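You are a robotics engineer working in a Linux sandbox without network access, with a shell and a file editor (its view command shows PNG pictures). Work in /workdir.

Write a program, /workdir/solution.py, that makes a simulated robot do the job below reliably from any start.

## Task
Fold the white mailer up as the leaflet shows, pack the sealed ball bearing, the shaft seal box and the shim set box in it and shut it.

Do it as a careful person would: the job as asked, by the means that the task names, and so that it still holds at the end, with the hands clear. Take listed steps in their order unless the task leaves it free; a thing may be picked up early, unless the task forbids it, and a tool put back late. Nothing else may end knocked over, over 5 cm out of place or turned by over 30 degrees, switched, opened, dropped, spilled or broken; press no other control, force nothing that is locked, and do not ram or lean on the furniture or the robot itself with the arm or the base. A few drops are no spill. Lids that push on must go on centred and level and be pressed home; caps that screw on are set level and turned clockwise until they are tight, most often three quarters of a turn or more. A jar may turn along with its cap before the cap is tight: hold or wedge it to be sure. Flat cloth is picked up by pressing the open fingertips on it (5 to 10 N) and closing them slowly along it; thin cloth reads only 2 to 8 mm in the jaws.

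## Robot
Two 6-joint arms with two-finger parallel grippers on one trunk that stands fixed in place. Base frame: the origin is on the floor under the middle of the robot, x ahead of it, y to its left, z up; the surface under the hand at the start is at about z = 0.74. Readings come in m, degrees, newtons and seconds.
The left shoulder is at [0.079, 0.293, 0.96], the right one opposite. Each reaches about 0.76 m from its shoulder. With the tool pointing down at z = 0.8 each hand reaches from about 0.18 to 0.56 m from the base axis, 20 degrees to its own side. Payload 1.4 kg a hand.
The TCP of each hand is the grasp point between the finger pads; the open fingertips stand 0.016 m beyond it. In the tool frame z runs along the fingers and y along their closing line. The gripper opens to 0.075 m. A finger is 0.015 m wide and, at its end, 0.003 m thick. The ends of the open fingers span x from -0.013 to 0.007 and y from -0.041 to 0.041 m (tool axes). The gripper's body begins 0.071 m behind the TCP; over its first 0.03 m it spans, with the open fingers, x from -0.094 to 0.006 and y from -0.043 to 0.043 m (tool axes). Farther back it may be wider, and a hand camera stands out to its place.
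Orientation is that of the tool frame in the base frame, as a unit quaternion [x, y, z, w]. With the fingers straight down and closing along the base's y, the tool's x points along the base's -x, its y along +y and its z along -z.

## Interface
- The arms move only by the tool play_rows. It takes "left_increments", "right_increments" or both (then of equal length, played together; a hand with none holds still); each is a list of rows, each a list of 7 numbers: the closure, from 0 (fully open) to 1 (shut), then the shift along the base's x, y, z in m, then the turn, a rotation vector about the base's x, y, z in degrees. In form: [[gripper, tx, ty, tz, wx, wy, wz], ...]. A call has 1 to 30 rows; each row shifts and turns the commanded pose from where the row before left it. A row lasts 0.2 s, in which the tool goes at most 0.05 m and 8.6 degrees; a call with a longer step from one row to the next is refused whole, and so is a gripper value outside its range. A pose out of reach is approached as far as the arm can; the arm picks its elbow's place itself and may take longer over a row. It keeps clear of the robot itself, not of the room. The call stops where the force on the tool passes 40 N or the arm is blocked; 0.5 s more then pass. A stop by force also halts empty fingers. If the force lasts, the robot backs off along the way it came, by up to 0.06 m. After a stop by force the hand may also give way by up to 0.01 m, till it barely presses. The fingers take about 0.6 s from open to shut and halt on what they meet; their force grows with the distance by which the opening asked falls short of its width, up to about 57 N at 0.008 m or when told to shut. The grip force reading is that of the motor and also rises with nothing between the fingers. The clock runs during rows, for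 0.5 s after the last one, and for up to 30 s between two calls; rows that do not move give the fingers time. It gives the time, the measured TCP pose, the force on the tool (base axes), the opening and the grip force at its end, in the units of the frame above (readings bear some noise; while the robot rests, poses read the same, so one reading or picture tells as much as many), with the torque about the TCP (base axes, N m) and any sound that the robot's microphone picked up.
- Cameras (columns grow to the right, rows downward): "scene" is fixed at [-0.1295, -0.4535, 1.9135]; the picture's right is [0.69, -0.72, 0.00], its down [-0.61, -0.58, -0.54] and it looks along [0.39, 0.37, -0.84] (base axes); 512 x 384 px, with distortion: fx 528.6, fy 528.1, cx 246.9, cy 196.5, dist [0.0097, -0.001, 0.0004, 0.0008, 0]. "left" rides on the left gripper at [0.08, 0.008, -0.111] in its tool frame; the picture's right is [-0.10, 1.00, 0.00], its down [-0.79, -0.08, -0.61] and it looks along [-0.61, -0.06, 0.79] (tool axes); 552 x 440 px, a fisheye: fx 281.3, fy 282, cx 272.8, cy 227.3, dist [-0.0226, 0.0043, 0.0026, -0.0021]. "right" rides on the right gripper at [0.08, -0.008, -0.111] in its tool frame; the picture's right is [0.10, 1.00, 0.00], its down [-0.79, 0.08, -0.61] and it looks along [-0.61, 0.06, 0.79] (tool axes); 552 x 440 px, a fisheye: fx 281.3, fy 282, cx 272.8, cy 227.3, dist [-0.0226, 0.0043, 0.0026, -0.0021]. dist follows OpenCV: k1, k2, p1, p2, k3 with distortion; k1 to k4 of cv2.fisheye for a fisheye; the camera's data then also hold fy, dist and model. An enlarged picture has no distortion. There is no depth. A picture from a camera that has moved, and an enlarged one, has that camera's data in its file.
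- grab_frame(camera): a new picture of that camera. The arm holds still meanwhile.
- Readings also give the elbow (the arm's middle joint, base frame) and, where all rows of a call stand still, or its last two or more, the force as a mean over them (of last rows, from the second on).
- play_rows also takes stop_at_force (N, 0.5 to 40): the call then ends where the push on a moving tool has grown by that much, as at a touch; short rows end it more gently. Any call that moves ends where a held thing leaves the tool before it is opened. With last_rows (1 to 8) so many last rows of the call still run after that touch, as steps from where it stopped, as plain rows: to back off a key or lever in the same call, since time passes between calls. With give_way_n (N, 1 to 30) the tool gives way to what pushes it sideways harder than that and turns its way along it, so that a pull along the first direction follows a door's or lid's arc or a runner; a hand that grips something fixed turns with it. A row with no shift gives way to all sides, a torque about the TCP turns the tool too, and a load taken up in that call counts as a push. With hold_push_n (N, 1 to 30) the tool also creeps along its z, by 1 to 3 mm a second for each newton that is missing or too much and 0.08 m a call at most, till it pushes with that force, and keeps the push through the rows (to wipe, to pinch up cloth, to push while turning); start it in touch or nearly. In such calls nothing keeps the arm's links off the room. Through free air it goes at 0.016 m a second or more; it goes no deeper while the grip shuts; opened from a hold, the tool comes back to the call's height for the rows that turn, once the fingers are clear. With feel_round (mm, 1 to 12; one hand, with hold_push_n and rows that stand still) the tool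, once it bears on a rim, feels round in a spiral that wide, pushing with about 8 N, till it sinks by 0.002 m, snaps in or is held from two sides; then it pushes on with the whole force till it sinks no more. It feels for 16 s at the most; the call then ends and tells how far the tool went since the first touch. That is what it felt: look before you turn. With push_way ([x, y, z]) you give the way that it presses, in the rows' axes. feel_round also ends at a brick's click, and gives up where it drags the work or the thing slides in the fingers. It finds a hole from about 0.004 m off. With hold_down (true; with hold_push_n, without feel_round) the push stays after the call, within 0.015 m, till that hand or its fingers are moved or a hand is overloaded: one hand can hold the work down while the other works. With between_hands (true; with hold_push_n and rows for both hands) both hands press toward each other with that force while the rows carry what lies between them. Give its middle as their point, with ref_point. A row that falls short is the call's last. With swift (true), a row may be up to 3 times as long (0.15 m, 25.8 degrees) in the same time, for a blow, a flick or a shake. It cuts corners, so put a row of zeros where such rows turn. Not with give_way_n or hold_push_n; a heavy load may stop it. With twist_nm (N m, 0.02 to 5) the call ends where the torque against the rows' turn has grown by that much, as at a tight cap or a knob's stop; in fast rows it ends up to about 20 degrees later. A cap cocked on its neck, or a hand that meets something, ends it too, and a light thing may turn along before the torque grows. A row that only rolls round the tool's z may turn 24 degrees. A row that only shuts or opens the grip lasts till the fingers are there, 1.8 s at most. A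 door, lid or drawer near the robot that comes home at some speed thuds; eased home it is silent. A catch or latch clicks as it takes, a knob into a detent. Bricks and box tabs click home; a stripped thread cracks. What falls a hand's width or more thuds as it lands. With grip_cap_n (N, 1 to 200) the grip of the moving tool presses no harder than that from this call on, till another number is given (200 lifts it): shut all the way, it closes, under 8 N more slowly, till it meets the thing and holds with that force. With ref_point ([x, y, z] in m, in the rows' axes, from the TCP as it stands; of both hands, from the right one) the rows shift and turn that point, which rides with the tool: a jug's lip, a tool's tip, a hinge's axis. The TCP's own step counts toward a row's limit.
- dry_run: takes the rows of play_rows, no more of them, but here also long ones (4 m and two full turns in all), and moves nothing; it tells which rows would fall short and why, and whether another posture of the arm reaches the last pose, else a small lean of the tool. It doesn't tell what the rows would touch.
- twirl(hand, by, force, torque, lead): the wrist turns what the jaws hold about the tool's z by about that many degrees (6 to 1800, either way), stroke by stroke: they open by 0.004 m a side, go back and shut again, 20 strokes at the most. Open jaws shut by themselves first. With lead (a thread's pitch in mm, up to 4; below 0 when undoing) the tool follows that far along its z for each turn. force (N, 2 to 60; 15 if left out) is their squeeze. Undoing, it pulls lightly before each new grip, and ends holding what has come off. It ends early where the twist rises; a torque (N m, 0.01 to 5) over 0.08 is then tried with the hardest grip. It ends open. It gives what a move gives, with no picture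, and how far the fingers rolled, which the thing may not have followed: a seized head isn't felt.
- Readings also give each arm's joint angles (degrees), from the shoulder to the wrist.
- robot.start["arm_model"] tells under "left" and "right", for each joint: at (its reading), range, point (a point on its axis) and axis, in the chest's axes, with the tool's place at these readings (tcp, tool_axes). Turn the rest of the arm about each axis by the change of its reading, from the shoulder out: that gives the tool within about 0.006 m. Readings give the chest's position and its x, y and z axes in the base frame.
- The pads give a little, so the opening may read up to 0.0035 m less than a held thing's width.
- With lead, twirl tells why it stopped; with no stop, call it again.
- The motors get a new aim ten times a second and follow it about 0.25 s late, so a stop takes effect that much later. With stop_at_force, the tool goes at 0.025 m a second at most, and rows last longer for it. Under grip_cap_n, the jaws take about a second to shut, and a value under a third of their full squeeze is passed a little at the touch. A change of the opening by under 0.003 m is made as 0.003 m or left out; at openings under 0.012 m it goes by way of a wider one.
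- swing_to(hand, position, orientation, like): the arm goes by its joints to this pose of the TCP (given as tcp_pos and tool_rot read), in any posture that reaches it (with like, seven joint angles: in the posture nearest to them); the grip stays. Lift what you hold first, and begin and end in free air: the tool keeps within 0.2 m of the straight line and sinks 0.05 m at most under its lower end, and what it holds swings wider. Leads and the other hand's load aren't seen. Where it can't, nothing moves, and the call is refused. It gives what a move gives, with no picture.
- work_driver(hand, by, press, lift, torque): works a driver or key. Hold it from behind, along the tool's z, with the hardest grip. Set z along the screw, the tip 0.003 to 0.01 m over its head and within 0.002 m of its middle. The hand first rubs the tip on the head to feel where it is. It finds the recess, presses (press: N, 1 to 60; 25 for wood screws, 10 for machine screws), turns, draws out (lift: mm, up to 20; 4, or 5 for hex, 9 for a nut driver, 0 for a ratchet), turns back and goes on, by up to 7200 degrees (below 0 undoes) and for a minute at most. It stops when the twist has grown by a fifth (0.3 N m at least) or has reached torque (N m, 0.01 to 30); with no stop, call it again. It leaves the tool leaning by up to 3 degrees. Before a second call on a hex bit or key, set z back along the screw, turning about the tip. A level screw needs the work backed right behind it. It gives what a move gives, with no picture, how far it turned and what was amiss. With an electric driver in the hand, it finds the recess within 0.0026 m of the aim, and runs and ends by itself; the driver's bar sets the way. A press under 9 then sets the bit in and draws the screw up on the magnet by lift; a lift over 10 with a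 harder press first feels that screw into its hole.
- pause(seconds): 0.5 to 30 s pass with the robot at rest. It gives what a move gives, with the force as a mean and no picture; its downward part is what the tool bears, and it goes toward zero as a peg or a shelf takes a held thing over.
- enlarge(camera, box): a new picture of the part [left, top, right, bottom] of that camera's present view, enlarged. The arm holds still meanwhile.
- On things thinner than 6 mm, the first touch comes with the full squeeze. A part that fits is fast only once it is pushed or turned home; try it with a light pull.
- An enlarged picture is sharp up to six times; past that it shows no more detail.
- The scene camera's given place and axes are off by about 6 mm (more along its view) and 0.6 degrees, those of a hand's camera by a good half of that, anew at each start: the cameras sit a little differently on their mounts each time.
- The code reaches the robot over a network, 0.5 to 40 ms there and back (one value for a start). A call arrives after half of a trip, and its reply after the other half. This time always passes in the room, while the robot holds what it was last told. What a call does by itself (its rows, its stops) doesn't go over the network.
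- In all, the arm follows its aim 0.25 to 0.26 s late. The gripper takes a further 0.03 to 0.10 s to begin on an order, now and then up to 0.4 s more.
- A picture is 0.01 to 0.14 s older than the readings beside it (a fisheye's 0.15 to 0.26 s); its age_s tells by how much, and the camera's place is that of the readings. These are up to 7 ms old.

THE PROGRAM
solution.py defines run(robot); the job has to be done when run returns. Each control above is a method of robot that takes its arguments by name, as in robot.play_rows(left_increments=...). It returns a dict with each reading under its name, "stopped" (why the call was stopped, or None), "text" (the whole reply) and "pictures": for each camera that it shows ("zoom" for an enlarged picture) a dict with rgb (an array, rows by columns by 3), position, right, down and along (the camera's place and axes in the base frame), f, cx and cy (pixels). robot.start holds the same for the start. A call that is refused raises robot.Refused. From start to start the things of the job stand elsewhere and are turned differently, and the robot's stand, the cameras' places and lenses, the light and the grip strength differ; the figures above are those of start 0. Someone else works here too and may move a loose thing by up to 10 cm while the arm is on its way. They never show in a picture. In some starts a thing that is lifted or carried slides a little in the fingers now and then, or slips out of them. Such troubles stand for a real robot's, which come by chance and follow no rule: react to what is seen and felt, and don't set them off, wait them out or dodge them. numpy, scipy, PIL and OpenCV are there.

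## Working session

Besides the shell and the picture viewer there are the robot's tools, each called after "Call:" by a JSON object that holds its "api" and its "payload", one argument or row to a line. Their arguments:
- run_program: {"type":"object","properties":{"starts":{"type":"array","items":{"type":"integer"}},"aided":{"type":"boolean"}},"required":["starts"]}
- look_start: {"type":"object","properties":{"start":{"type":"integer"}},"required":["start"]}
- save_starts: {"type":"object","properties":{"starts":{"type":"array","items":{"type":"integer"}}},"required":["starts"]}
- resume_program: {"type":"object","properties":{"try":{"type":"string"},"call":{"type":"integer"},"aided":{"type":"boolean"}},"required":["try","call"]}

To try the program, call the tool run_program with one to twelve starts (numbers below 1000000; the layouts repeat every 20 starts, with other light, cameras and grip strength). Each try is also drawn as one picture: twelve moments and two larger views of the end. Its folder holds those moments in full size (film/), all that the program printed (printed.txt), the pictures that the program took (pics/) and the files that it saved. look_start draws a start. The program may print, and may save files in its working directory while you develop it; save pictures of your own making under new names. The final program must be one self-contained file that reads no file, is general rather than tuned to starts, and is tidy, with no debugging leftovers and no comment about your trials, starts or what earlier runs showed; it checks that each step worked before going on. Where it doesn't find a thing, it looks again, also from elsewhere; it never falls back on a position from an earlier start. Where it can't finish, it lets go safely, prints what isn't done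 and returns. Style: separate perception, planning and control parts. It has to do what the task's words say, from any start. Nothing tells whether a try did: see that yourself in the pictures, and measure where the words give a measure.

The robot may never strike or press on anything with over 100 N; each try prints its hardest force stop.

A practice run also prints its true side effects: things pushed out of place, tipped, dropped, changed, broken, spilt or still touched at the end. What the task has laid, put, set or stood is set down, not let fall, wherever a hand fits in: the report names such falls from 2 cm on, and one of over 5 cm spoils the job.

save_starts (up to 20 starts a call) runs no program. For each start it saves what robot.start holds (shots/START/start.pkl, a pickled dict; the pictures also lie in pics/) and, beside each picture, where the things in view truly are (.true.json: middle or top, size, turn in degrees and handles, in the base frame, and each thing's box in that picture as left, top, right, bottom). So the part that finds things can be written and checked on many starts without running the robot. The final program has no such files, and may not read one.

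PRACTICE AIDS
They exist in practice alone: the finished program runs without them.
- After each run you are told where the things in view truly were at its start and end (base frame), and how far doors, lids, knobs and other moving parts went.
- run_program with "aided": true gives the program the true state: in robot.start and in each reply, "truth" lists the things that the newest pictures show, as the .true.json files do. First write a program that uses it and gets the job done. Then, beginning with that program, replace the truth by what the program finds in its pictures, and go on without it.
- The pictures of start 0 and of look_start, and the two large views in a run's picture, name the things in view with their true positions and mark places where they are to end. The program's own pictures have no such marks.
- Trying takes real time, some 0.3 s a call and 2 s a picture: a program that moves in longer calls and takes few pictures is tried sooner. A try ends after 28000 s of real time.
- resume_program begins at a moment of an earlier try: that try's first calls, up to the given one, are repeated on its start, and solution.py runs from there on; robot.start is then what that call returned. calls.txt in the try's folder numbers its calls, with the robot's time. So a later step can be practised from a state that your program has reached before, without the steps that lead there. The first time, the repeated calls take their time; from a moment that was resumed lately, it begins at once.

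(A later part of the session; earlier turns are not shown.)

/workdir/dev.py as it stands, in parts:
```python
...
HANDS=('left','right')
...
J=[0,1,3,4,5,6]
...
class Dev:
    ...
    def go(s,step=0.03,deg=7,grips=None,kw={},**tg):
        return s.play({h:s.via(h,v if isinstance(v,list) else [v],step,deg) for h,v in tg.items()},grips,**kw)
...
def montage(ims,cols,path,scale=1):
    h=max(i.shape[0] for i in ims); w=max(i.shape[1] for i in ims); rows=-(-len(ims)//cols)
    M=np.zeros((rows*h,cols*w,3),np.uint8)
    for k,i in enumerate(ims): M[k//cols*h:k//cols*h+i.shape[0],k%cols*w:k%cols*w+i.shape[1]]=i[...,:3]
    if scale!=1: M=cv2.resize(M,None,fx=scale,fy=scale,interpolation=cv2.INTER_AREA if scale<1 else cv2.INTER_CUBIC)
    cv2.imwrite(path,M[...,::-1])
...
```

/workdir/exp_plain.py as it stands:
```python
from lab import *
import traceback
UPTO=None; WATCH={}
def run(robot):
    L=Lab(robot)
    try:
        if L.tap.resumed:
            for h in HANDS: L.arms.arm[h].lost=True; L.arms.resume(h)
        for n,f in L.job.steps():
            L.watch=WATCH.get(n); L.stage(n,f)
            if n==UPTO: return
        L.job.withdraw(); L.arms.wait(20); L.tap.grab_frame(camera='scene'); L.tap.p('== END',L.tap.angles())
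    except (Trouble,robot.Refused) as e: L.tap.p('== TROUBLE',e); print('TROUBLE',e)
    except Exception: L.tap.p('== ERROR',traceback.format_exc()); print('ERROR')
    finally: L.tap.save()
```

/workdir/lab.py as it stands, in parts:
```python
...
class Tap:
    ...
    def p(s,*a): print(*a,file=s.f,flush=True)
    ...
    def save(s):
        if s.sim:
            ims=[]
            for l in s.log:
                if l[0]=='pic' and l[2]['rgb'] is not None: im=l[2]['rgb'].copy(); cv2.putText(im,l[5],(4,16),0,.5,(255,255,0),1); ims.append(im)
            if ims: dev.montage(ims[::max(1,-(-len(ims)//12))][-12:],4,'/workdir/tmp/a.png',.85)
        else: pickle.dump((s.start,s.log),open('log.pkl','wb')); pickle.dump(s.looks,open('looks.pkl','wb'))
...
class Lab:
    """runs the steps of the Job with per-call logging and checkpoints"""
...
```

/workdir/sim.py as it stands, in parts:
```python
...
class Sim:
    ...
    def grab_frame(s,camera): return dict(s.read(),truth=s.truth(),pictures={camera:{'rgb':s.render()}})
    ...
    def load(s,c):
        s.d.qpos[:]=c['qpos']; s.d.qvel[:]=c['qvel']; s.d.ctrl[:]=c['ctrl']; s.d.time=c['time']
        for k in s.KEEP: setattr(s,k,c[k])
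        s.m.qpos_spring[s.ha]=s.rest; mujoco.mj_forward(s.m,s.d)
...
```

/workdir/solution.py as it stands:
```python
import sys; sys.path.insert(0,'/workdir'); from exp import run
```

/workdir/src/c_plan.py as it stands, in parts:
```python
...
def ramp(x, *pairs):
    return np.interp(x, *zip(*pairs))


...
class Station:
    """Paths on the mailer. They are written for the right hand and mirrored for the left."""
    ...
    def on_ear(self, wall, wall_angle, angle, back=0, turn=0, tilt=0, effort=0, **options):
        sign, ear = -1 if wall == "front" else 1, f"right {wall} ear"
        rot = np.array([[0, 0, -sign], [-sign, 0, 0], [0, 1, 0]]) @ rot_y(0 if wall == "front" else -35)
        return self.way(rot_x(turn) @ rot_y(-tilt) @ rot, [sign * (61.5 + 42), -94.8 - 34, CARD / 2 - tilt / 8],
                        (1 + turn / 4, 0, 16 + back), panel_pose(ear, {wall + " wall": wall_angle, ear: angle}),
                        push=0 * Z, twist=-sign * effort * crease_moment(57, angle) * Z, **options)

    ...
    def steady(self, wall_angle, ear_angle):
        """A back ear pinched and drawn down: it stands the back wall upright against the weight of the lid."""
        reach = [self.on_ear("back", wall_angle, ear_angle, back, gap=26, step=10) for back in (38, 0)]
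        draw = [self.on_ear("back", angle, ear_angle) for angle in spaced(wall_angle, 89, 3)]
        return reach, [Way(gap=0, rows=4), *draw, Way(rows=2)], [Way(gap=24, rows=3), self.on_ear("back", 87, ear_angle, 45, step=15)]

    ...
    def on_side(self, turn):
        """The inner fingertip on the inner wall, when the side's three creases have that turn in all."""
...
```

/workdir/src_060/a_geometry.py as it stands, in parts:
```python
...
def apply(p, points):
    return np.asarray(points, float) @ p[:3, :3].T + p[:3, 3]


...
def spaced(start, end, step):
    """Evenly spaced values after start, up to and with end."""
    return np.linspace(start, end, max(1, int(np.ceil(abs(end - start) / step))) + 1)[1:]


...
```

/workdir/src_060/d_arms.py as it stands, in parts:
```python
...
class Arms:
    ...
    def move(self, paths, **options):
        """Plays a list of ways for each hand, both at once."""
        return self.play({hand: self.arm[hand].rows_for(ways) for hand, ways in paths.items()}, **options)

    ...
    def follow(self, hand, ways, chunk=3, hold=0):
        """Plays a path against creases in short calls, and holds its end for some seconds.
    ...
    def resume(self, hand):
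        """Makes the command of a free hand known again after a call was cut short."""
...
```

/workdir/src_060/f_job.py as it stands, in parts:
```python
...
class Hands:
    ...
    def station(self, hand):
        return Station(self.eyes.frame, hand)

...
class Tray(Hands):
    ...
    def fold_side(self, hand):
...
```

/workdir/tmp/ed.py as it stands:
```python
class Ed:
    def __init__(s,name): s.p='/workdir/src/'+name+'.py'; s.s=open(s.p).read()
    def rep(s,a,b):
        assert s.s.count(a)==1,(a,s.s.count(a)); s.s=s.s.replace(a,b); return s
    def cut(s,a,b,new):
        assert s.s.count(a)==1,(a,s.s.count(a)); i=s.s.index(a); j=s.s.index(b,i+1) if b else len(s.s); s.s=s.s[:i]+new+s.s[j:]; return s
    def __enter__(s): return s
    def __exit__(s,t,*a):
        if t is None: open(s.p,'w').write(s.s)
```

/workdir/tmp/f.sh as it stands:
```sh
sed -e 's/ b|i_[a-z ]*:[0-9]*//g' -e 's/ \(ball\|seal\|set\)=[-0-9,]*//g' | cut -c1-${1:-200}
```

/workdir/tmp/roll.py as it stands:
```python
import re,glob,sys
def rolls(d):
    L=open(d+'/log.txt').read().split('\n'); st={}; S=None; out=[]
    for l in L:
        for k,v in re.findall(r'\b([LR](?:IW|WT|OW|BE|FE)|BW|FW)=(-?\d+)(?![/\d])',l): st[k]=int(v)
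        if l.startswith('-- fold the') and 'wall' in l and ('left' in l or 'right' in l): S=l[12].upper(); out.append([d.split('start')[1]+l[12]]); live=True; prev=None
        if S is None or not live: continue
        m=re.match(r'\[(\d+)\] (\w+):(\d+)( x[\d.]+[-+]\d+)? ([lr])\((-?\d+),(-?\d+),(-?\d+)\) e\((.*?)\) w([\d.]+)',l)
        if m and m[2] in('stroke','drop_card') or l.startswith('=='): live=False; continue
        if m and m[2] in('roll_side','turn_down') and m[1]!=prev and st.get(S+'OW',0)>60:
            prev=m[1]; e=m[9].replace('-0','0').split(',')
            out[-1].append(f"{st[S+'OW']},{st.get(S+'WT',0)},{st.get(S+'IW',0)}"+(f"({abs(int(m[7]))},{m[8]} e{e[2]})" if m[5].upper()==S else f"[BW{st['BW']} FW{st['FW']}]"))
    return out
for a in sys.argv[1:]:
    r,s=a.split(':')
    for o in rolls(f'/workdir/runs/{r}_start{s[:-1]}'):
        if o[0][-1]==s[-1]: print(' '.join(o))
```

```bash
cd /workdir
python3 - <<'E'
import sys; sys.path.insert(0,'tmp')
from ed import Ed
with Ed('c_plan') as e:
    e.rep('depth = ramp(turn, (65, 40), (110, 43), (135, 44), (180, 44), (245, 55), (270, 52))','depth = ramp(turn, (65, 40), (110, 43), (135, 44), (167, 44), (190, 37), (240, 55), (270, 52))')
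    e.rep('''when the side's three creases have that turn in all."""''','''when the side's three creases have that turn in all.

        On the way down it slides toward the free edge: its drag creases the wall's top, which then presses the tabs home."""''')
E
cp exp_plain.py exp.py; sed -i "s/^UPTO=None/UPTO='fold the right wall'/" exp.py; cat exp.py; python3 - <<'E'
import sys; sys.path.insert(0,'/workdir')
from lab import *
st=Station(np.eye(4),'right')
for t in [160,167,*spaced(167,240,7),*spaced(240,270,4)]:
    w=st.on_side(t); print(round(t),apply(w.pose,np.array([1,w.gap/2,16])*MM)/MM,apply(w.pose,np.array([1,-w.gap/2,16])*MM)/MM,round(w.gap))
E
```

```text
from lab import *
import traceback
UPTO='fold the right wall'; WATCH={}
def run(robot):
    L=Lab(robot)
    try:
        if L.tap.resumed:
            for h in HANDS: L.arms.arm[h].lost=True; L.arms.resume(h)
        for n,f in L.job.steps():
            L.watch=WATCH.get(n); L.stage(n,f)
            if n==UPTO: return
        L.job.withdraw(); L.arms.wait(20); L.tap.grab_frame(camera='scene'); L.tap.p('== END',L.tap.angles())
    except (Trouble,robot.Refused) as e: L.tap.p('== TROUBLE',e); print('TROUBLE',e)
    except Exception: L.tap.p('== ERROR',traceback.format_exc()); print('ERROR')
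    finally: L.tap.save()
160 [ -8. -52.  84.] [  -1. -106.   34.] 74
167 [ -8. -50.  79.] [  -1. -105.   30.] 74
174 [ -8. -51.  73.] [  -2. -103.   28.] 70
180 [ -8. -52.  68.] [  -2. -100.   28.] 62
187 [ -8. -54.  63.] [  -4. -100.   31.] 56
194 [ -8. -54.  58.] [  -4. -100.   32.] 53
200 [ -8. -53.  53.] [  -5. -100.   31.] 51
207 [ -8. -53.  47.] [  -6. -100.   29.] 50
213 [ -8. -53.  41.] [  -6. -100.   28.] 48
220 [ -8. -54.  35.] [  -7. -100.   26.] 46
227 [ -8. -56.  29.] [  -7. -100.   23.] 44
233 [ -8. -59.  23.] [  -8. -100.   21.] 40
240 [ -8. -63.  18.] [  -8. -100.   18.] 37
244 [ -8. -66.  16.] [  -8. -102.   18.] 36
248 [ -8. -70.  15.] [  -8. -104.   18.] 34
251 [ -8. -73.  14.] [  -8. -104.   16.] 31
255 [ -8. -77.  13.] [  -8. -103.   15.] 26
259 [ -8. -80.  13.] [  -8. -102.   14.] 22
262 [ -8. -84.  12.] [  -8. -101.   13.] 18
266 [ -8. -87.  12.] [  -8. -100.   12.] 13
270 [ -8. -90.  12.] [  -8. -100.   12.] 9
```

Call:
{"api": "resume_program", "payload": {
  "try": "060_start56",
  "call": 227,
  "aided": true
}}

```text
start 56: the program ran to its end; ended at 1044 s after 282 calls; force stops 0; side effects: none; picture: runs/065_start56/film.png
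truly, at the start (base frame, m): white mailer middle [0.253, -0.181, 0.741], turned -74.0 degrees; sealed ball bearing middle [0.459, 0.16, 0.75], turned -1.0 degrees; white mailer inside top [0.257, -0.18, 0.743], turned -74.0 degrees; shaft seal box middle [0.543, -0.379, 0.749], turned -149.0 degrees; shim set box middle [0.453, -0.371, 0.748], turned -111.0 degrees; white mailer left back ear middle [0.307, -0.038, 0.741], turned to 0.0 degrees (shut 90.0, open 0.0); white mailer left outer wall middle [0.217, -0.056, 0.741], turned to 0.0 degrees (shut 90.0, open 0.0); white mailer left wall top middle [0.208, -0.023, 0.741], turned to 0.0 degrees (shut 90.0, open 0.0); white mailer left inner wall middle [0.198, 0.01, 0.741], turned to 0.0 degrees (shut 90.0, open 0.0); white mailer back wall middle [0.343, -0.155, 0.741], turned to -0.0 degrees (shut 90.0, open 0.0); white mailer left lid wing middle [0.401, -0.024, 0.741], turned to 0.0 degrees (shut 90.0, open 0.0); white mailer left front ear middle [0.131, -0.089, 0.741], turned to -0.0 degrees (shut 90.0, open 0.0); white mailer lid middle [0.43, -0.13, 0.741], turned to -0.0 degrees (shut 90.0, open 0.0); white mailer front wall middle [0.164, -0.207, 0.741], turned to 0.0 degrees (shut 90.0, open 0.0); white mailer right front ear middle [0.199, -0.324, 0.741], turned to -0.0 degrees (shut 90.0, open 0.0); white mailer right back ear middle [0.375, -0.273, 0.741], turned to 0.0 degrees (shut 90.0, open 0.0)
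truly, at the end (base frame, m): white mailer middle [0.451, 0.019, 0.741], turned -85.0 degrees; sealed ball bearing middle [0.464, 0.223, 0.75], turned 14.0 degrees; white mailer inside top [0.455, 0.019, 0.743], turned -85.0 degrees; shaft seal box middle [0.543, -0.379, 0.749], turned -149.0 degrees; shim set box middle [0.453, -0.371, 0.748], turned -111.0 degrees; white mailer left inner wall middle [0.443, 0.128, 0.811], turned to 71.2 degrees (shut 90.0, open 0.0); white mailer left wall top middle [0.44, 0.156, 0.795], turned to 31.4 degrees (shut 90.0, open 0.0); white mailer left front ear middle [0.407, 0.113, 0.774], turned to 84.0 degrees (shut 90.0, open 0.0); white mailer right front ear middle [0.423, -0.082, 0.774], turned to 83.0 degrees (shut 90.0, open 0.0); white mailer left outer wall middle [0.442, 0.136, 0.766], turned to 51.8 degrees (shut 90.0, open 0.0); white mailer left back ear middle [0.485, 0.12, 0.777], turned to 83.4 degrees (shut 90.0, open 0.0); white mailer right back ear middle [0.503, -0.083, 0.776], turned to 66.4 degrees (shut 90.0, open 0.0); white mailer right outer wall middle [0.462, -0.111, 0.742], turned to 0.1 degrees (shut 90.0, open 0.0); white mailer right wall top middle [0.465, -0.146, 0.742], turned to 0.3 degrees (shut 90.0, open 0.0); white mailer right inner wall middle [0.467, -0.18, 0.742], turned to 0.4 degrees (shut 90.0, open 0.0); white mailer front wall middle [0.388, 0.014, 0.773], turned to 85.2 degrees (shut 90.0, open 0.0)
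truly, parts that move: white mailer left back ear turns from 90 (shut) to 0 (open) degrees: 0 at the start, -32 to 151.9 on the way, 83.4 at the end; white mailer left outer wall turns from 90 (shut) to 0 (open) degrees: 0 at the start, -0.4 to 90.7 on the way, 51.8 at the end; white mailer left wall top turns from 90 (shut) to 0 (open) degrees: 0 at the start, -0.2 to 80.5 on the way, 31.4 at the end; white mailer left inner wall turns from 90 (shut) to 0 (open) degrees: 0 at the start, 0 to 120.7 on the way, 71.2 at the end; white mailer back wall turns from 90 (shut) to 0 (open) degrees: -0 at the start, -0 to 148.4 on the way, 75 at the end; white mailer left lid wing turns from 90 (shut) to 0 (open) degrees: 0 at the start, 0 to 0.1 on the way, 0.1 at the end; white mailer left front ear turns from 90 (shut) to 0 (open) degrees: -0 at the start, -28.2 to 152.1 on the way, 84 at the end; white mailer lid turns from 90 (shut) to 0 (open) degrees: -0 at the start, -105.7 to -0 on the way, -64.2 at the end
TROUBLE the left wall would not lock
```

Call:
{"api": "resume_program", "payload": {
  "try": "060_start24",
  "call": 234,
  "aided": true
}}

```text
start 24: the program ran to its end; ended at 643 s after 112 calls; force stops 0; side effects: none; picture: runs/066_start24/film.png
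truly, at the start (base frame, m): white mailer middle [0.335, 0.08, 0.741], turned -113.0 degrees; sealed ball bearing middle [0.525, 0.217, 0.75], turned 180.0 degrees; white mailer inside top [0.339, 0.078, 0.743], turned -113.0 degrees; shaft seal box middle [0.533, -0.231, 0.749], turned 131.0 degrees; shim set box middle [0.387, -0.243, 0.748], turned 66.0 degrees; white mailer left outer wall middle [0.386, 0.199, 0.741], turned to 0.0 degrees (shut 90.0, open 0.0); white mailer left wall top middle [0.399, 0.231, 0.741], turned to 0.0 degrees (shut 90.0, open 0.0); white mailer left front ear middle [0.298, 0.228, 0.741], turned to -0.0 degrees (shut 90.0, open 0.0); white mailer left back ear middle [0.467, 0.157, 0.741], turned to 0.0 degrees (shut 90.0, open 0.0); white mailer left inner wall middle [0.413, 0.263, 0.741], turned to 0.0 degrees (shut 90.0, open 0.0); white mailer front wall middle [0.25, 0.116, 0.741], turned to 0.0 degrees (shut 90.0, open 0.0); white mailer back wall middle [0.421, 0.043, 0.741], turned to -0.0 degrees (shut 90.0, open 0.0); white mailer left lid wing middle [0.549, 0.109, 0.741], turned to 0.0 degrees (shut 90.0, open 0.0); white mailer lid middle [0.505, 0.008, 0.741], turned to -0.0 degrees (shut 90.0, open 0.0); white mailer right outer wall middle [0.284, -0.04, 0.741], turned to 0.0 degrees (shut 90.0, open 0.0); white mailer right front ear middle [0.203, 0.003, 0.741], turned to -0.0 degrees (shut 90.0, open 0.0)
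truly, at the end (base frame, m): white mailer middle [0.377, 0.004, 0.741], turned -92.0 degrees; sealed ball bearing middle [0.525, 0.217, 0.75], turned 180.0 degrees; white mailer inside top [0.381, 0.004, 0.743], turned -92.0 degrees; shaft seal box middle [0.504, -0.249, 0.749], turned 90.0 degrees; shim set box middle [0.386, -0.303, 0.748], turned 0.0 degrees; white mailer right lid wing middle [0.482, -0.106, 0.846], turned to 39.7 degrees (shut 90.0, open 0.0); white mailer left lid wing middle [0.498, 0.109, 0.833], turned to 0.1 degrees (shut 90.0, open 0.0); white mailer left wall top middle [0.381, 0.099, 0.805], turned to 87.5 degrees (shut 90.0, open 0.0); white mailer right wall top middle [0.373, -0.091, 0.805], turned to 89.4 degrees (shut 90.0, open 0.0); white mailer left back ear middle [0.416, 0.098, 0.772], turned to 89.5 degrees (shut 90.0, open 0.0); white mailer right back ear middle [0.408, -0.092, 0.772], turned to 89.5 degrees (shut 90.0, open 0.0); white mailer left outer wall middle [0.382, 0.103, 0.773], turned to 89.6 degrees (shut 90.0, open 0.0); white mailer right outer wall middle [0.373, -0.094, 0.773], turned to 89.6 degrees (shut 90.0, open 0.0); white mailer left inner wall middle [0.381, 0.095, 0.774], turned to 91.8 degrees (shut 90.0, open 0.0); white mailer right inner wall middle [0.373, -0.087, 0.774], turned to 89.9 degrees (shut 90.0, open 0.0); white mailer lid middle [0.493, -0.001, 0.832], turned to -61.3 degrees (shut 90.0, open 0.0)
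truly, parts that move: white mailer left outer wall turns from 90 (shut) to 0 (open) degrees: 0 at the start, -4.3 to 90.4 on the way, 89.6 at the end; white mailer left wall top turns from 90 (shut) to 0 (open) degrees: 0 at the start, -0.2 to 95.8 on the way, 87.5 at the end; white mailer left front ear turns from 90 (shut) to 0 (open) degrees: -0 at the start, -27.9 to 152.3 on the way, 89.5 at the end; white mailer left back ear turns from 90 (shut) to 0 (open) degrees: 0 at the start, -24 to 150.2 on the way, 89.5 at the end; white mailer left inner wall turns from 90 (shut) to 0 (open) degrees: 0 at the start, 0 to 111.8 on the way, 91.8 at the end; white mailer front wall turns from 90 (shut) to 0 (open) degrees: 0 at the start, 0 to 147 on the way, 89.3 at the end; white mailer back wall turns from 90 (shut) to 0 (open) degrees: -0 at the start, -0 to 145 on the way, 89.1 at the end; white mailer left lid wing turns from 90 (shut) to 0 (open) degrees: 0 at the start, 0 to 0.1 on the way, 0.1 at the end
```

```bash
cd /workdir && python3 tmp/roll.py 065:56l 065:56r 066:24l 066:24r; for r in 065_start56 066_start24; do grep "stroke\|click\|==" runs/$r/log.txt | sed 's/ box=.*//' | sh tmp/f.sh 100 | head -30; done
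```

```text
56l 67,28,6(132,91 e0) 88,28,6(101,83 e-1) 90,46,12(86,66 e-4) 90,60,19(80,52 e-3) 90,63,21[BW74 FW84] 88,80,27(77,45 e-2) 88,80,42(76,38 e-1) 88,80,60(77,27 e1) 88,78,75(80,18 e0) 90,70,110(92,14 e2)
24l 80,41,8(101,84 e0) 87,50,12(83,69 e0) 87,53,26(76,57 e2) 87,56,30[BW70 FW84] 89,79,30(78,43 e-4) 89,90,30(74,39 e0) 89,94,43(75,28 e1) 89,96,57(78,17 e0) 89,69,110(90,15 e3)
24r 77,44,11(99,85 e1) 81,58,14(84,67 e-2) 81,78,14(79,52 e-4) 76,87,21(77,47 e1) 78,65,53(69,47 e9) 88,82,69(78,18 e-6) 88,86,69(82,14 e-4) 90,70,110(91,10 e-2)
[265] stroke:381 l(-7,95,38) e(1,-0,-0) w20.1 g1 LIW=98 LWT=66 RBE=81
[267] stroke:382 l(-10,98,37) e(-2,3,-1) w9.5 g4 LIW=111 LWT=69 RBE=83
[267] stroke:382 l(-10,98,37) e(-2,3,-1) w9.5 g4 
[269] stroke:383 l(-11,97,14) e(-3,2,2) w9.9 g6
[269] stroke:383 l(-11,97,14) e(-3,2,2) w9.9 g6 
[270] stroke:381 l(-8,96,42) e(-0,1,-2) w19.8 g1 LIW=99 LWT=63 RBE=80
[272] stroke:382 l(-11,97,42) e(-3,2,-2) w8.4 g52 LIW=113 LWT=67 RBE=82
[272] stroke:382 l(-11,97,42) e(-3,2,-2) w8.4 g52 
[273] stroke:383 l(-16,97,34) e(-8,2,16) w8.4 g53
[274] stroke:381 l(-9,94,41) e(-1,-1,-1) w19.8 g2 LIW=97 LWT=64 RBE=80
[275] stroke:382 l(-10,96,41) e(-2,1,-1) w10.3 g3 LIW=110 LWT=69
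[276] stroke:383 l(-8,96,18) e(-1,1,2) w10.6 g6
[277] stroke:381 l(-8,96,38) e(-0,1,-0) w18.2 g1 LIW=103 LWT=65
[278] stroke:382 l(-10,98,38) e(-2,3,-0) w9.1 g20 LIW=111 LWT=69
[279] stroke:383 l(-10,97,22) e(-2,2,10) w9.5 g22
[280] stroke:381 l(-8,95,43) e(0,-0,-3) w20.1 g1 LIW=99 LWT=63
[281] stroke:382 l(-10,97,44) e(-1,2,-2) w9.9 g17 LIW=113 LWT=67
[282] stroke:383 l(-10,96,25) e(-2,1,5) w10.3 g18
[305] stroke:381 l(-8,94,36) e(0,-1,-2) w19.8 g1 LIW=102 LWT=64
[306] stroke:382 l(-10,97,36) e(-2,2,-2) w9.5 g6 LIW=112 LWT=68
[307] stroke:383 l(-14,98,7) e(-6,3,-5) w8.7 g51
[308] stroke:381 l(-10,96,42) e(-2,1,-2) w19.8 g1 LIW=101 LWT=63 RBE=76
[309] stroke:382 l(-14,97,42) e(-6,2,-2) w9.1 g19 LIW=112 LWT=68 RBE=78
[310] stroke:383 l(-14,95,28) e(-6,0,10) w9.9 g22
[311] stroke:381 l(-9,95,40) e(-1,-0,-2) w20.1 g2 LIW=100 LWT=64 RBE=76
[313] stroke:382 l(-13,97,41) e(-5,2,-1) w8.4 g46 LIW=113 LWT=67 RBE=78
[313] stroke:382 l(-13,97,41) e(-5,2,-1) w8.4 g46 
[314] stroke:383 l(-17,95,32) e(-9,0,16) w8.4 g46
[315] stroke:381 l(-8,95,40) e(1,-0,2) w18.6 g2 LIW=102 LWT=64 RBE=76
[316] stroke:382 l(-9,97,40) e(-1,2,2) w9.9 g21 LIW=111 LWT=69
[271] stroke:381 l(-10,94,34) e(-2,-1,-4) w20.2 g1 LIW=94 LWT=71 RBE=83
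[273] stroke:382 l(-11,97,35) e(-3,2,-3) w9.4 g3 LIW=111 LWT=69
[273] stroke:382 l(-11,97,35) e(-3,2,-3) w9.4 g3 
[274] stroke:383 l(-10,98,15) e(-2,3,3) w9.5 g4
[276] stroke:381 l(-11,94,40) e(-3,-1,-4) w20.1 g1 LIW=94 RBE=81
[276] stroke:381 l(-11,94,40) e(-3,-1,-4) w20.1 g1 
[277] stroke:382 l(-13,96,41) e(-5,1,-3) w9.2 g14 LIW=111
[279] stroke:383 l(-16,98,33) e(-8,3,15) w8.7 g50
[279] stroke:383 l(-16,98,33) e(-8,3,15) w8.7 g50 
[280] stroke:381 l(-10,94,39) e(-2,-1,-3) w19.7 g1 LIW=93
[282] stroke:382 l(-11,95,40) e(-3,-0,-2) w9.7 g7 LIW=110
[282] stroke:382 l(-11,95,40) e(-3,-0,-2) w9.7 g7 
  NOTE 283 ['heard: click, click'] [('heard', 'click, click')]
[283] stroke:383 l(-20,99,5) e(-12,4,-11) w10.2 g4 FW=88 LIW=100 LWT=81
== fold the left wall: call 295 t=543 BW=91 FW=88 LBE=90 LFE=90 LIW=92 LOW=90 LWT=88 L=-62 RBE=80 RF
[329] stroke:381 r(-8,-95,35) e(-0,0,-3) w20.2 g0
[330] stroke:382 r(-8,-95,35) e(-0,0,-3) w9.7 g7
[332] stroke:383 r(-8,-97,7) e(-0,-2,-5) w9.4 g5 RIW=102 RWT=78
[332] stroke:383 r(-8,-97,7) e(-0,-2,-5) w9.4 g5 
[333] stroke:381 r(-8,-96,42) e(-0,-1,-2) w20.2 g0
[334] stroke:382 r(-9,-95,42) e(-1,-0,-2) w9.5 g4
  NOTE 335 ['heard: click, click'] [('heard', 'click, click')]
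[335] stroke:383 r(-8,-95,15) e(-0,0,-3) w9.5 g4 RIW=99 RWT=81
== fold the right wall: call 346 t=643 BW=89 FW=89 LBE=90 LFE=90 LIW=92 LOW=90 LWT=88 L=-61 RBE=90 R
```

```bash
cd /workdir && cat > exp.py <<'E'
from lab import *
import traceback
class Stop(Exception): pass
def run(robot):
    L=Lab(robot); J=L.job; A=L.arms
    def turn_down(hand,sink,home):
        other,angles=OTHER[hand],L.eyes.angles; L.tap.p('believed',angles['back wall'],angles[other+' back ear'])
        reach,draw,away=J.station(other).steady(angles['back wall'],angles[other+' back ear'])
        J.go({other:reach[0]},85); L.watch='scene'
        A.move({other:reach[1:]}); A.move({other:draw[:1]}); A.move({other:draw[1:]})
        L.tap.grab_frame(camera='right'); L.tap.grab_frame(camera='left')
        A.follow(hand,sink[:6]); L.tap.enlarge(camera='left',box=[140,120,420,340])
        for a in (93,97,101):
            A.move({other:[J.station(other).on_ear('back',a,angles[other+' back ear']),Way(rows=3)]})
        A.follow(hand,sink[6:]); raise Stop
    J.turn_down=turn_down
    try:
        for h in HANDS: A.arm[h].lost=True; A.resume(h)
        J.fold_side('left')
    except (Trouble,robot.Refused,Stop) as e: L.tap.p('== TROUBLE',e)
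    except Exception: L.tap.p('== ERROR',traceback.format_exc()); print('ERROR')
    finally: L.tap.save()
E
python3 -m py_compile exp.py
```

```text
(no output)
```

Call:
{"api": "resume_program", "payload": {
  "try": "060_start56",
  "call": 227,
  "aided": true
}}

```text
start 56: the program ran to its end; ended at 496 s after 57 calls; force stops 0; side effects: kit mailer right back ear is still touched; kit mailer left side is still touched; kit mailer left inner is still touched; picture: runs/067_start56/film.png
truly, at the start (base frame, m): white mailer middle [0.253, -0.181, 0.741], turned -74.0 degrees; sealed ball bearing middle [0.459, 0.16, 0.75], turned -1.0 degrees; white mailer inside top [0.257, -0.18, 0.743], turned -74.0 degrees; shaft seal box middle [0.543, -0.379, 0.749], turned -149.0 degrees; shim set box middle [0.453, -0.371, 0.748], turned -111.0 degrees; white mailer left back ear middle [0.307, -0.038, 0.741], turned to 0.0 degrees (shut 90.0, open 0.0); white mailer left outer wall middle [0.217, -0.056, 0.741], turned to 0.0 degrees (shut 90.0, open 0.0); white mailer left wall top middle [0.208, -0.023, 0.741], turned to 0.0 degrees (shut 90.0, open 0.0); white mailer left inner wall middle [0.198, 0.01, 0.741], turned to 0.0 degrees (shut 90.0, open 0.0); white mailer back wall middle [0.343, -0.155, 0.741], turned to -0.0 degrees (shut 90.0, open 0.0); white mailer left lid wing middle [0.401, -0.024, 0.741], turned to 0.0 degrees (shut 90.0, open 0.0); white mailer left front ear middle [0.131, -0.089, 0.741], turned to -0.0 degrees (shut 90.0, open 0.0); white mailer lid middle [0.43, -0.13, 0.741], turned to -0.0 degrees (shut 90.0, open 0.0); white mailer front wall middle [0.164, -0.207, 0.741], turned to 0.0 degrees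 (shut 90.0, open 0.0); white mailer right front ear middle [0.199, -0.324, 0.741], turned to -0.0 degrees (shut 90.0, open 0.0); white mailer right back ear middle [0.375, -0.273, 0.741], turned to 0.0 degrees (shut 90.0, open 0.0)
truly, at the end (base frame, m): white mailer middle [0.362, -0.004, 0.743], turned -91.0 degrees; sealed ball bearing middle [0.464, 0.223, 0.75], turned 14.0 degrees; white mailer inside top [0.365, -0.004, 0.744], turned -91.0 degrees; shaft seal box middle [0.543, -0.379, 0.749], turned -149.0 degrees; shim set box middle [0.453, -0.371, 0.748], turned -111.0 degrees; white mailer left inner wall middle [0.362, 0.074, 0.778], turned to 58.4 degrees (shut 90.0, open 0.0); white mailer left outer wall middle [0.362, 0.095, 0.774], turned to 89.0 degrees (shut 90.0, open 0.0); white mailer right back ear middle [0.393, -0.102, 0.773], turned to 84.2 degrees (shut 90.0, open 0.0); white mailer left front ear middle [0.325, 0.092, 0.774], turned to 89.4 degrees (shut 90.0, open 0.0); white mailer left wall top middle [0.362, 0.092, 0.805], turned to 94.3 degrees (shut 90.0, open 0.0); white mailer right front ear middle [0.323, -0.101, 0.774], turned to 83.9 degrees (shut 90.0, open 0.0); white mailer right outer wall middle [0.36, -0.134, 0.743], turned to 0.4 degrees (shut 90.0, open 0.0); white mailer right wall top middle [0.36, -0.169, 0.743], turned to -0.1 degrees (shut 90.0, open 0.0); white mailer front wall middle [0.297, -0.003, 0.773], turned to 85.1 degrees (shut 90.0, open 0.0); white mailer right lid wing middle [0.466, -0.109, 0.849], turned to 43.6 degrees (shut 90.0, open 0.0); white mailer back wall middle [0.422, -0.004, 0.775], turned to 91.2 degrees (shut 90.0, open 0.0)
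truly, parts that move: white mailer left back ear turns from 90 (shut) to 0 (open) degrees: 0 at the start, 0 to 99.6 on the way, 89.5 at the end; white mailer left outer wall turns from 90 (shut) to 0 (open) degrees: 0 at the start, 0 to 90.6 on the way, 89 at the end; white mailer left wall top turns from 90 (shut) to 0 (open) degrees: 0 at the start, 0 to 94.3 on the way, 94.3 at the end; white mailer left inner wall turns from 90 (shut) to 0 (open) degrees: 0 at the start, 0 to 58.4 on the way, 58.4 at the end; white mailer back wall turns from 90 (shut) to 0 (open) degrees: -0 at the start, -0 to 91.2 on the way, 91.2 at the end; white mailer left lid wing turns from 90 (shut) to 0 (open) degrees: 0 at the start, 0 to 0 on the way, 0 at the end; white mailer left front ear turns from 90 (shut) to 0 (open) degrees: -0 at the start, -0 to 92.2 on the way, 89.4 at the end; white mailer lid turns from 90 (shut) to 0 (open) degrees: -0 at the start, -0 to -0 on the way, -0 at the end
```

```bash
cd /workdir && tail -19 runs/067_start56/log.txt | sh tmp/f.sh 130;  python3 - <<'E'
import pickle,dev
st,log=pickle.load(open('/workdir/runs/067_start56/log.pkl','rb'))
P=[l for l in log if l[0]=='pic' and l[1]!='scene']
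dev.montage([l[2]['rgb'] for l in P][-3:],3,'/workdir/tmp/a.png',1)
E
```

```text
[252] roll_side:347 x1.0-1 l(-9,181,66) e(-0,-0,-0) w0 LIW=7 LOW=27 LWT=27
[253] roll_side:347 x1.0-0 l(-9,159,83) e(-2,-0,-1) w15 LOW=46 LWT=29
[254] roll_side:347 x1.0-0 l(-9,133,90) e(-3,1,-1) w39 LFE=86 LOW=66
[255] roll_side:347 x1.0+0 l(-12,99,83) e(-6,-3,-1) w63 FW=84 LBE=89 LFE=89 LOW=88
[256] roll_side:347 x1.0-1 l(-11,84,67) e(-7,-1,-3) w74 LBE=95 LIW=14 LOW=90 LWT=44
[257] roll_side:347 x1.0-2 l(-11,78,52) e(-6,0,-4) w74 LBE=100 LFE=92 LIW=20 LWT=60
believed 71.66139291990108 83.50595411919187
[259] travel r(30,-100,87) e(-2,1,-1) w26 box=362,-3,0,y0,t0
[263] turn_down:10 r(39,-101,49) e(-4,-2,-3) w26.2 
[265] turn_down:10 r(41,-100,49) e(-2,-1,-2) w1.9 
[267] turn_down:10 r(23,-100,41) e(-5,-1,-3) w2.3 LBE=90 LFE=90 LWT=63 box=361,-4,0,y-2,t0
[271] turn_down:12 x1.0+0 l(-8,76,44) e(-2,-1,-3) w53.2 LIW=29 LOW=88 LWT=79 box=362,-4,1,y-1,t0
[273] turn_down:12 x0.9-0 l(-8,75,36) e(-1,-1,-2) w48.6 LIW=31 LWT=91 box=362,-5,1,y-1,t0
[276] turn_down:14 r(24,-100,45) e(-2,-1,3) w2.3 LIW=33 box=362,-5,3,y-1,t2
[278] turn_down:14 r(24,-100,44) e(1,-1,5) w2.3 box=362,-4,3,y-1,t2
[280] turn_down:14 r(26,-98,43) e(5,0,7) w2.3 box=361,-4,2,y-1,t1
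[282] turn_down:15 x1.0+0 l(-7,76,26) e(1,-2,-0) w42.6 LIW=47 LWT=93
[284] turn_down:15 x1.0-0 l(-7,79,17) e(0,-2,-1) w36.1 LIW=58 box=362,-4,2,y-1,t1
== TROUBLE 
```

View /workdir/tmp/a.png

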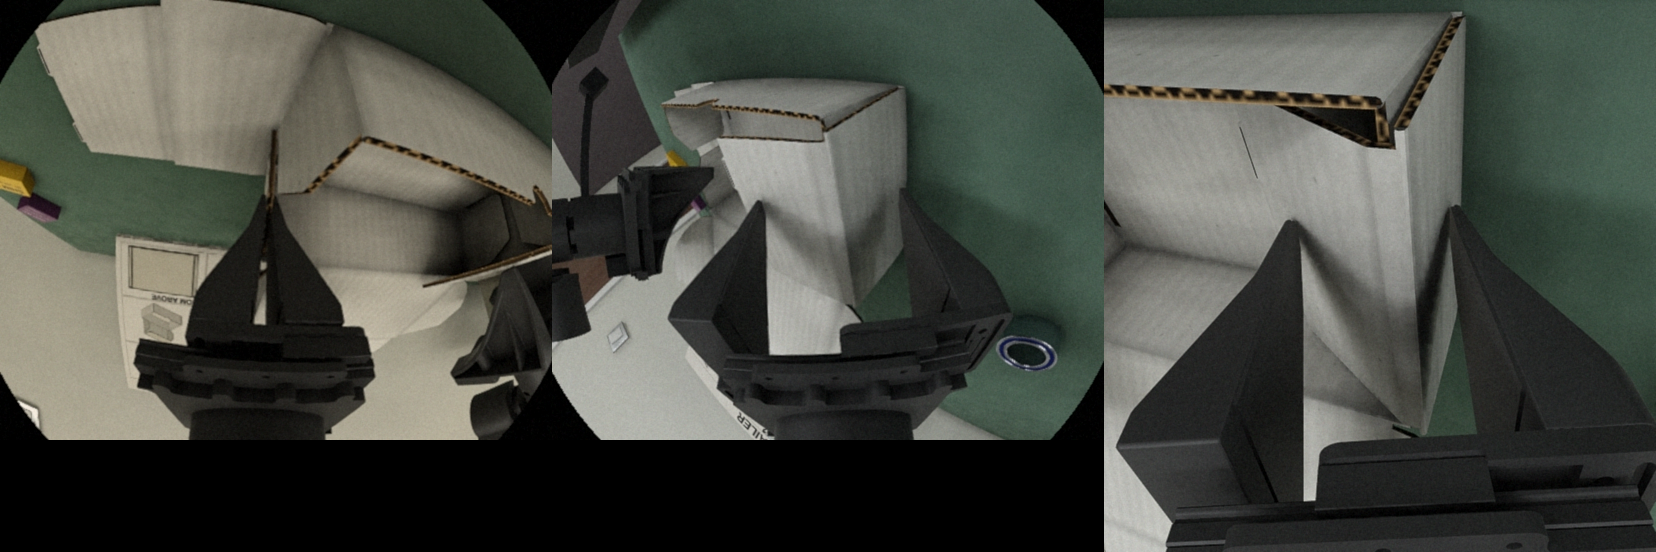

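```bash
cd /workdir && python3 - <<'E'
import pickle,dev
st,log=pickle.load(open('/workdir/runs/067_start56/log.pkl','rb')); n0=st['n0']
for i,l in enumerate(log):
    if l[0]=='pic' and i+n0>255:
        T={t['name'].replace('white mailer ',''):t for t in l[3]}
        print(i+n0+1,l[1],len(T),{k:T[k]['now'] for k in('back wall','front wall','left wall top','left inner wall') if k in T}, T.get('left back ear',{}).get('centre'),T.get('white mailer',{}).get('centre'))
print(list(T)); print(T.get('left back ear'))
E
grep -h "turn_down:368" runs/06[056]_start*/log.txt | cut -c1-90 | head -30
```

```text
263 scene 16 {'front wall': 84.5, 'left wall top': 60.4, 'left inner wall': 20.5} [0.404, 0.088, 0.778] [0.362, -0.003, 0.741]
265 scene 16 {'front wall': 84.5, 'left wall top': 60.5, 'left inner wall': 20.5} [0.405, 0.088, 0.778] [0.362, -0.003, 0.741]
267 scene 16 {'front wall': 84.5, 'left wall top': 62.7, 'left inner wall': 19.5} [0.397, 0.09, 0.771] [0.361, -0.004, 0.741]
268 right 16 {'front wall': 84.5, 'left wall top': 62.7, 'left inner wall': 19.5} [0.397, 0.09, 0.771] [0.361, -0.004, 0.741]
269 left 16 {'front wall': 84.5, 'left wall top': 62.7, 'left inner wall': 19.5} [0.397, 0.09, 0.771] [0.361, -0.004, 0.741]
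271 scene 16 {'front wall': 84.5, 'left wall top': 79.1, 'left inner wall': 28.7} [0.397, 0.09, 0.771] [0.362, -0.004, 0.742]
273 scene 16 {'front wall': 84.5, 'left wall top': 90.9, 'left inner wall': 31.1} [0.397, 0.09, 0.772] [0.362, -0.005, 0.742]
274 left 16 {'front wall': 84.5, 'left wall top': 90.9, 'left inner wall': 31.1} [0.397, 0.09, 0.772] [0.362, -0.005, 0.742]
276 scene 16 {'front wall': 84.6, 'left wall top': 91.3, 'left inner wall': 33.1} [0.396, 0.09, 0.775] [0.362, -0.005, 0.744]
278 scene 16 {'front wall': 84.6, 'left wall top': 91.4, 'left inner wall': 32.9} [0.396, 0.09, 0.774] [0.362, -0.004, 0.744]
280 scene 16 {'front wall': 84.6, 'left wall top': 91.6, 'left inner wall': 32.3} [0.395, 0.091, 0.773] [0.361, -0.004, 0.743]
282 scene 16 {'front wall': 84.9, 'left wall top': 93.2, 'left inner wall': 47.0} [0.395, 0.091, 0.773] [0.361, -0.004, 0.743]
284 scene 16 {'front wall': 85.1, 'left wall top': 94.3, 'left inner wall': 58.4} [0.395, 0.091, 0.773] [0.362, -0.004, 0.743]
['white mailer', 'sealed ball bearing', 'inside', 'shaft seal box', 'shim set box', 'left inner wall', 'left outer wall', 'right back ear', 'left front ear', 'left wall top', 'left back ear', 'right front ear', 'right outer wall', 'right wall top', 'front wall', 'right lid wing']
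{'name': 'white mailer left back ear', 'centre': [0.395, 0.091, 0.773], 'handles': [[0.374, 0.091, 0.768]], 'moves': 'turns', 'axis': [-0.04, 0.0, 1.0], 'pivot': [0.423, 0.09, 0.776], 'now': 89.5, 'shut_open': [90.0, 0.0]}
[266] turn_down:368 r(26,-97,43) e(-2,1,-1) w2.0 LBE=89 LIW=35 LWT=55 box=373,2,0,y-1,t0
[308] turn_down:368 r(30,-96,53) e(1,3,9) w2.0 RBE=78 ROW=3 box=389,12,8,y-5,t4
[353] turn_down:368 r(24,-101,45) e(-5,-1,2) w2.0 LIW=80 LOW=80 LWT=40 RBE=78 box=382,4,1,
[397] turn_down:368 r(22,-104,43) e(-7,-2,-1) w2.0 LIW=82 LOW=79 LWT=38 RBE=72 box=394,9,1
[442] turn_down:368 r(24,-108,45) e(-6,-3,1) w2.0 LOW=79 LWT=36 RBE=67 box=413,15,1,y-4,t0
[483] turn_down:368 r(24,-111,44) e(-7,-3,0) w2.0 LOW=79 LWT=34 RBE=62 box=429,27,1,y-3,t1
[233] turn_down:368 r(26,-99,44) e(-3,0,-0) w1.9 LBE=90 LWT=52 RBE=81 box=375,-4,0,y-2,t0
[278] turn_down:368 r(25,-102,49) e(-3,-2,5) w1.9 LOW=79 LWT=44 RBE=78 box=387,-8,3,y-6,t2
[324] turn_down:368 r(24,-106,47) e(-5,-4,3) w1.9 LBE=89 LIW=82 LOW=78 LWT=38 RBE=72 box=4
[368] turn_down:368 r(29,-106,48) e(-2,0,4) w1.9 LFE=87 LOW=76 LWT=36 RBE=67 box=412,8,1,y
[413] turn_down:368 r(30,-109,48) e(-1,0,4) w1.9 LOW=79 LWT=35 RBE=64 box=423,8,1,y-9,t0
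[458] turn_down:368 r(31,-107,48) e(-0,2,4) w1.9 LOW=78 LWT=35 RBE=64 box=442,8,1,y-12,t0
[265] turn_down:368 r(20,-101,42) e(-8,-2,-2) w1.9 LBE=90 LWT=51 RBE=80 box=369,-3,1,y-4,t
[264] turn_down:368 r(25,-101,43) e(-4,-1,-1) w2.0 LBE=89 LWT=64 RBE=80 box=373,-4,0,y-2,t
[287] turn_down:368 r(26,-101,45) e(-3,-0,2) w2.0 LOW=79 LWT=57 RBE=77 box=373,-13,1,y-3,t
[252] turn_down:368 r(22,-100,43) e(-6,-2,-0) w2.0 LBE=90 LWT=64 RBE=81 box=375,-3,0,y-2,t
[296] turn_down:368 r(23,-101,44) e(-5,-2,1) w2.0 LIW=76 LOW=79 LWT=44 RBE=78 box=383,4,0,
[337] turn_down:368 r(24,-103,43) e(-5,-2,-1) w2.0 LIW=82 LOW=78 LWT=38 RBE=77 box=392,8,0
[375] turn_down:368 r(24,-106,43) e(-5,-3,-1) w2.0 LBE=89 LFE=87 LIW=82 LOW=77 LWT=38 box=
[416] turn_down:368 r(26,-104,46) e(-3,-0,2) w2.0 LBE=89 LIW=81 LOW=79 LWT=40 RBE=72 box=4
[458] turn_down:368 r(26,-107,46) e(-4,-2,2) w2.0 LIW=82 LOW=79 LWT=39 RBE=70 box=431,8,1,
[262] turn_down:368 r(25,-100,45) e(-3,-1,1) w1.9 LBE=90 LWT=58 RBE=81 box=379,4,0,y-3,t0
[242] turn_down:368 r(22,-100,43) e(-6,-1,-1) w2.0 LBE=90 LIW=24 LWT=54 RBE=81 box=380,-5,
[257] turn_down:368 r(24,-98,42) e(-4,0,-1) w1.9 LBE=90 LWT=52 box=378,-1,0,y-1,t0
[282] turn_down:368 r(30,-100,51) e(1,2,7) w1.9 LOW=79 LWT=52 box=377,-4,1,y1,t0
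[257] turn_down:368 r(25,-99,43) e(-4,-1,-1) w2.1 LBE=90 LIW=30 LWT=54 RBE=82 box=373,-4,0
[260] turn_down:368 r(23,-99,42) e(-6,-1,-1) w1.9 LBE=90 LWT=64 RBE=81 box=361,-2,1,y-2,t0
[304] turn_down:368 r(24,-103,45) e(-5,-2,1) w1.9 LOW=79 LWT=40 RBE=75 box=377,3,1,y-2,t0
[350] turn_down:368 r(23,-105,43) e(-6,-2,-1) w1.9 LOW=79 LWT=39 RBE=73 box=386,5,1,y-3,t0
[391] turn_down:368 r(24,-107,43) e(-5,-2,-1) w1.9 LOW=79 LWT=38 RBE=70 box=401,10,0,y1,t0
```

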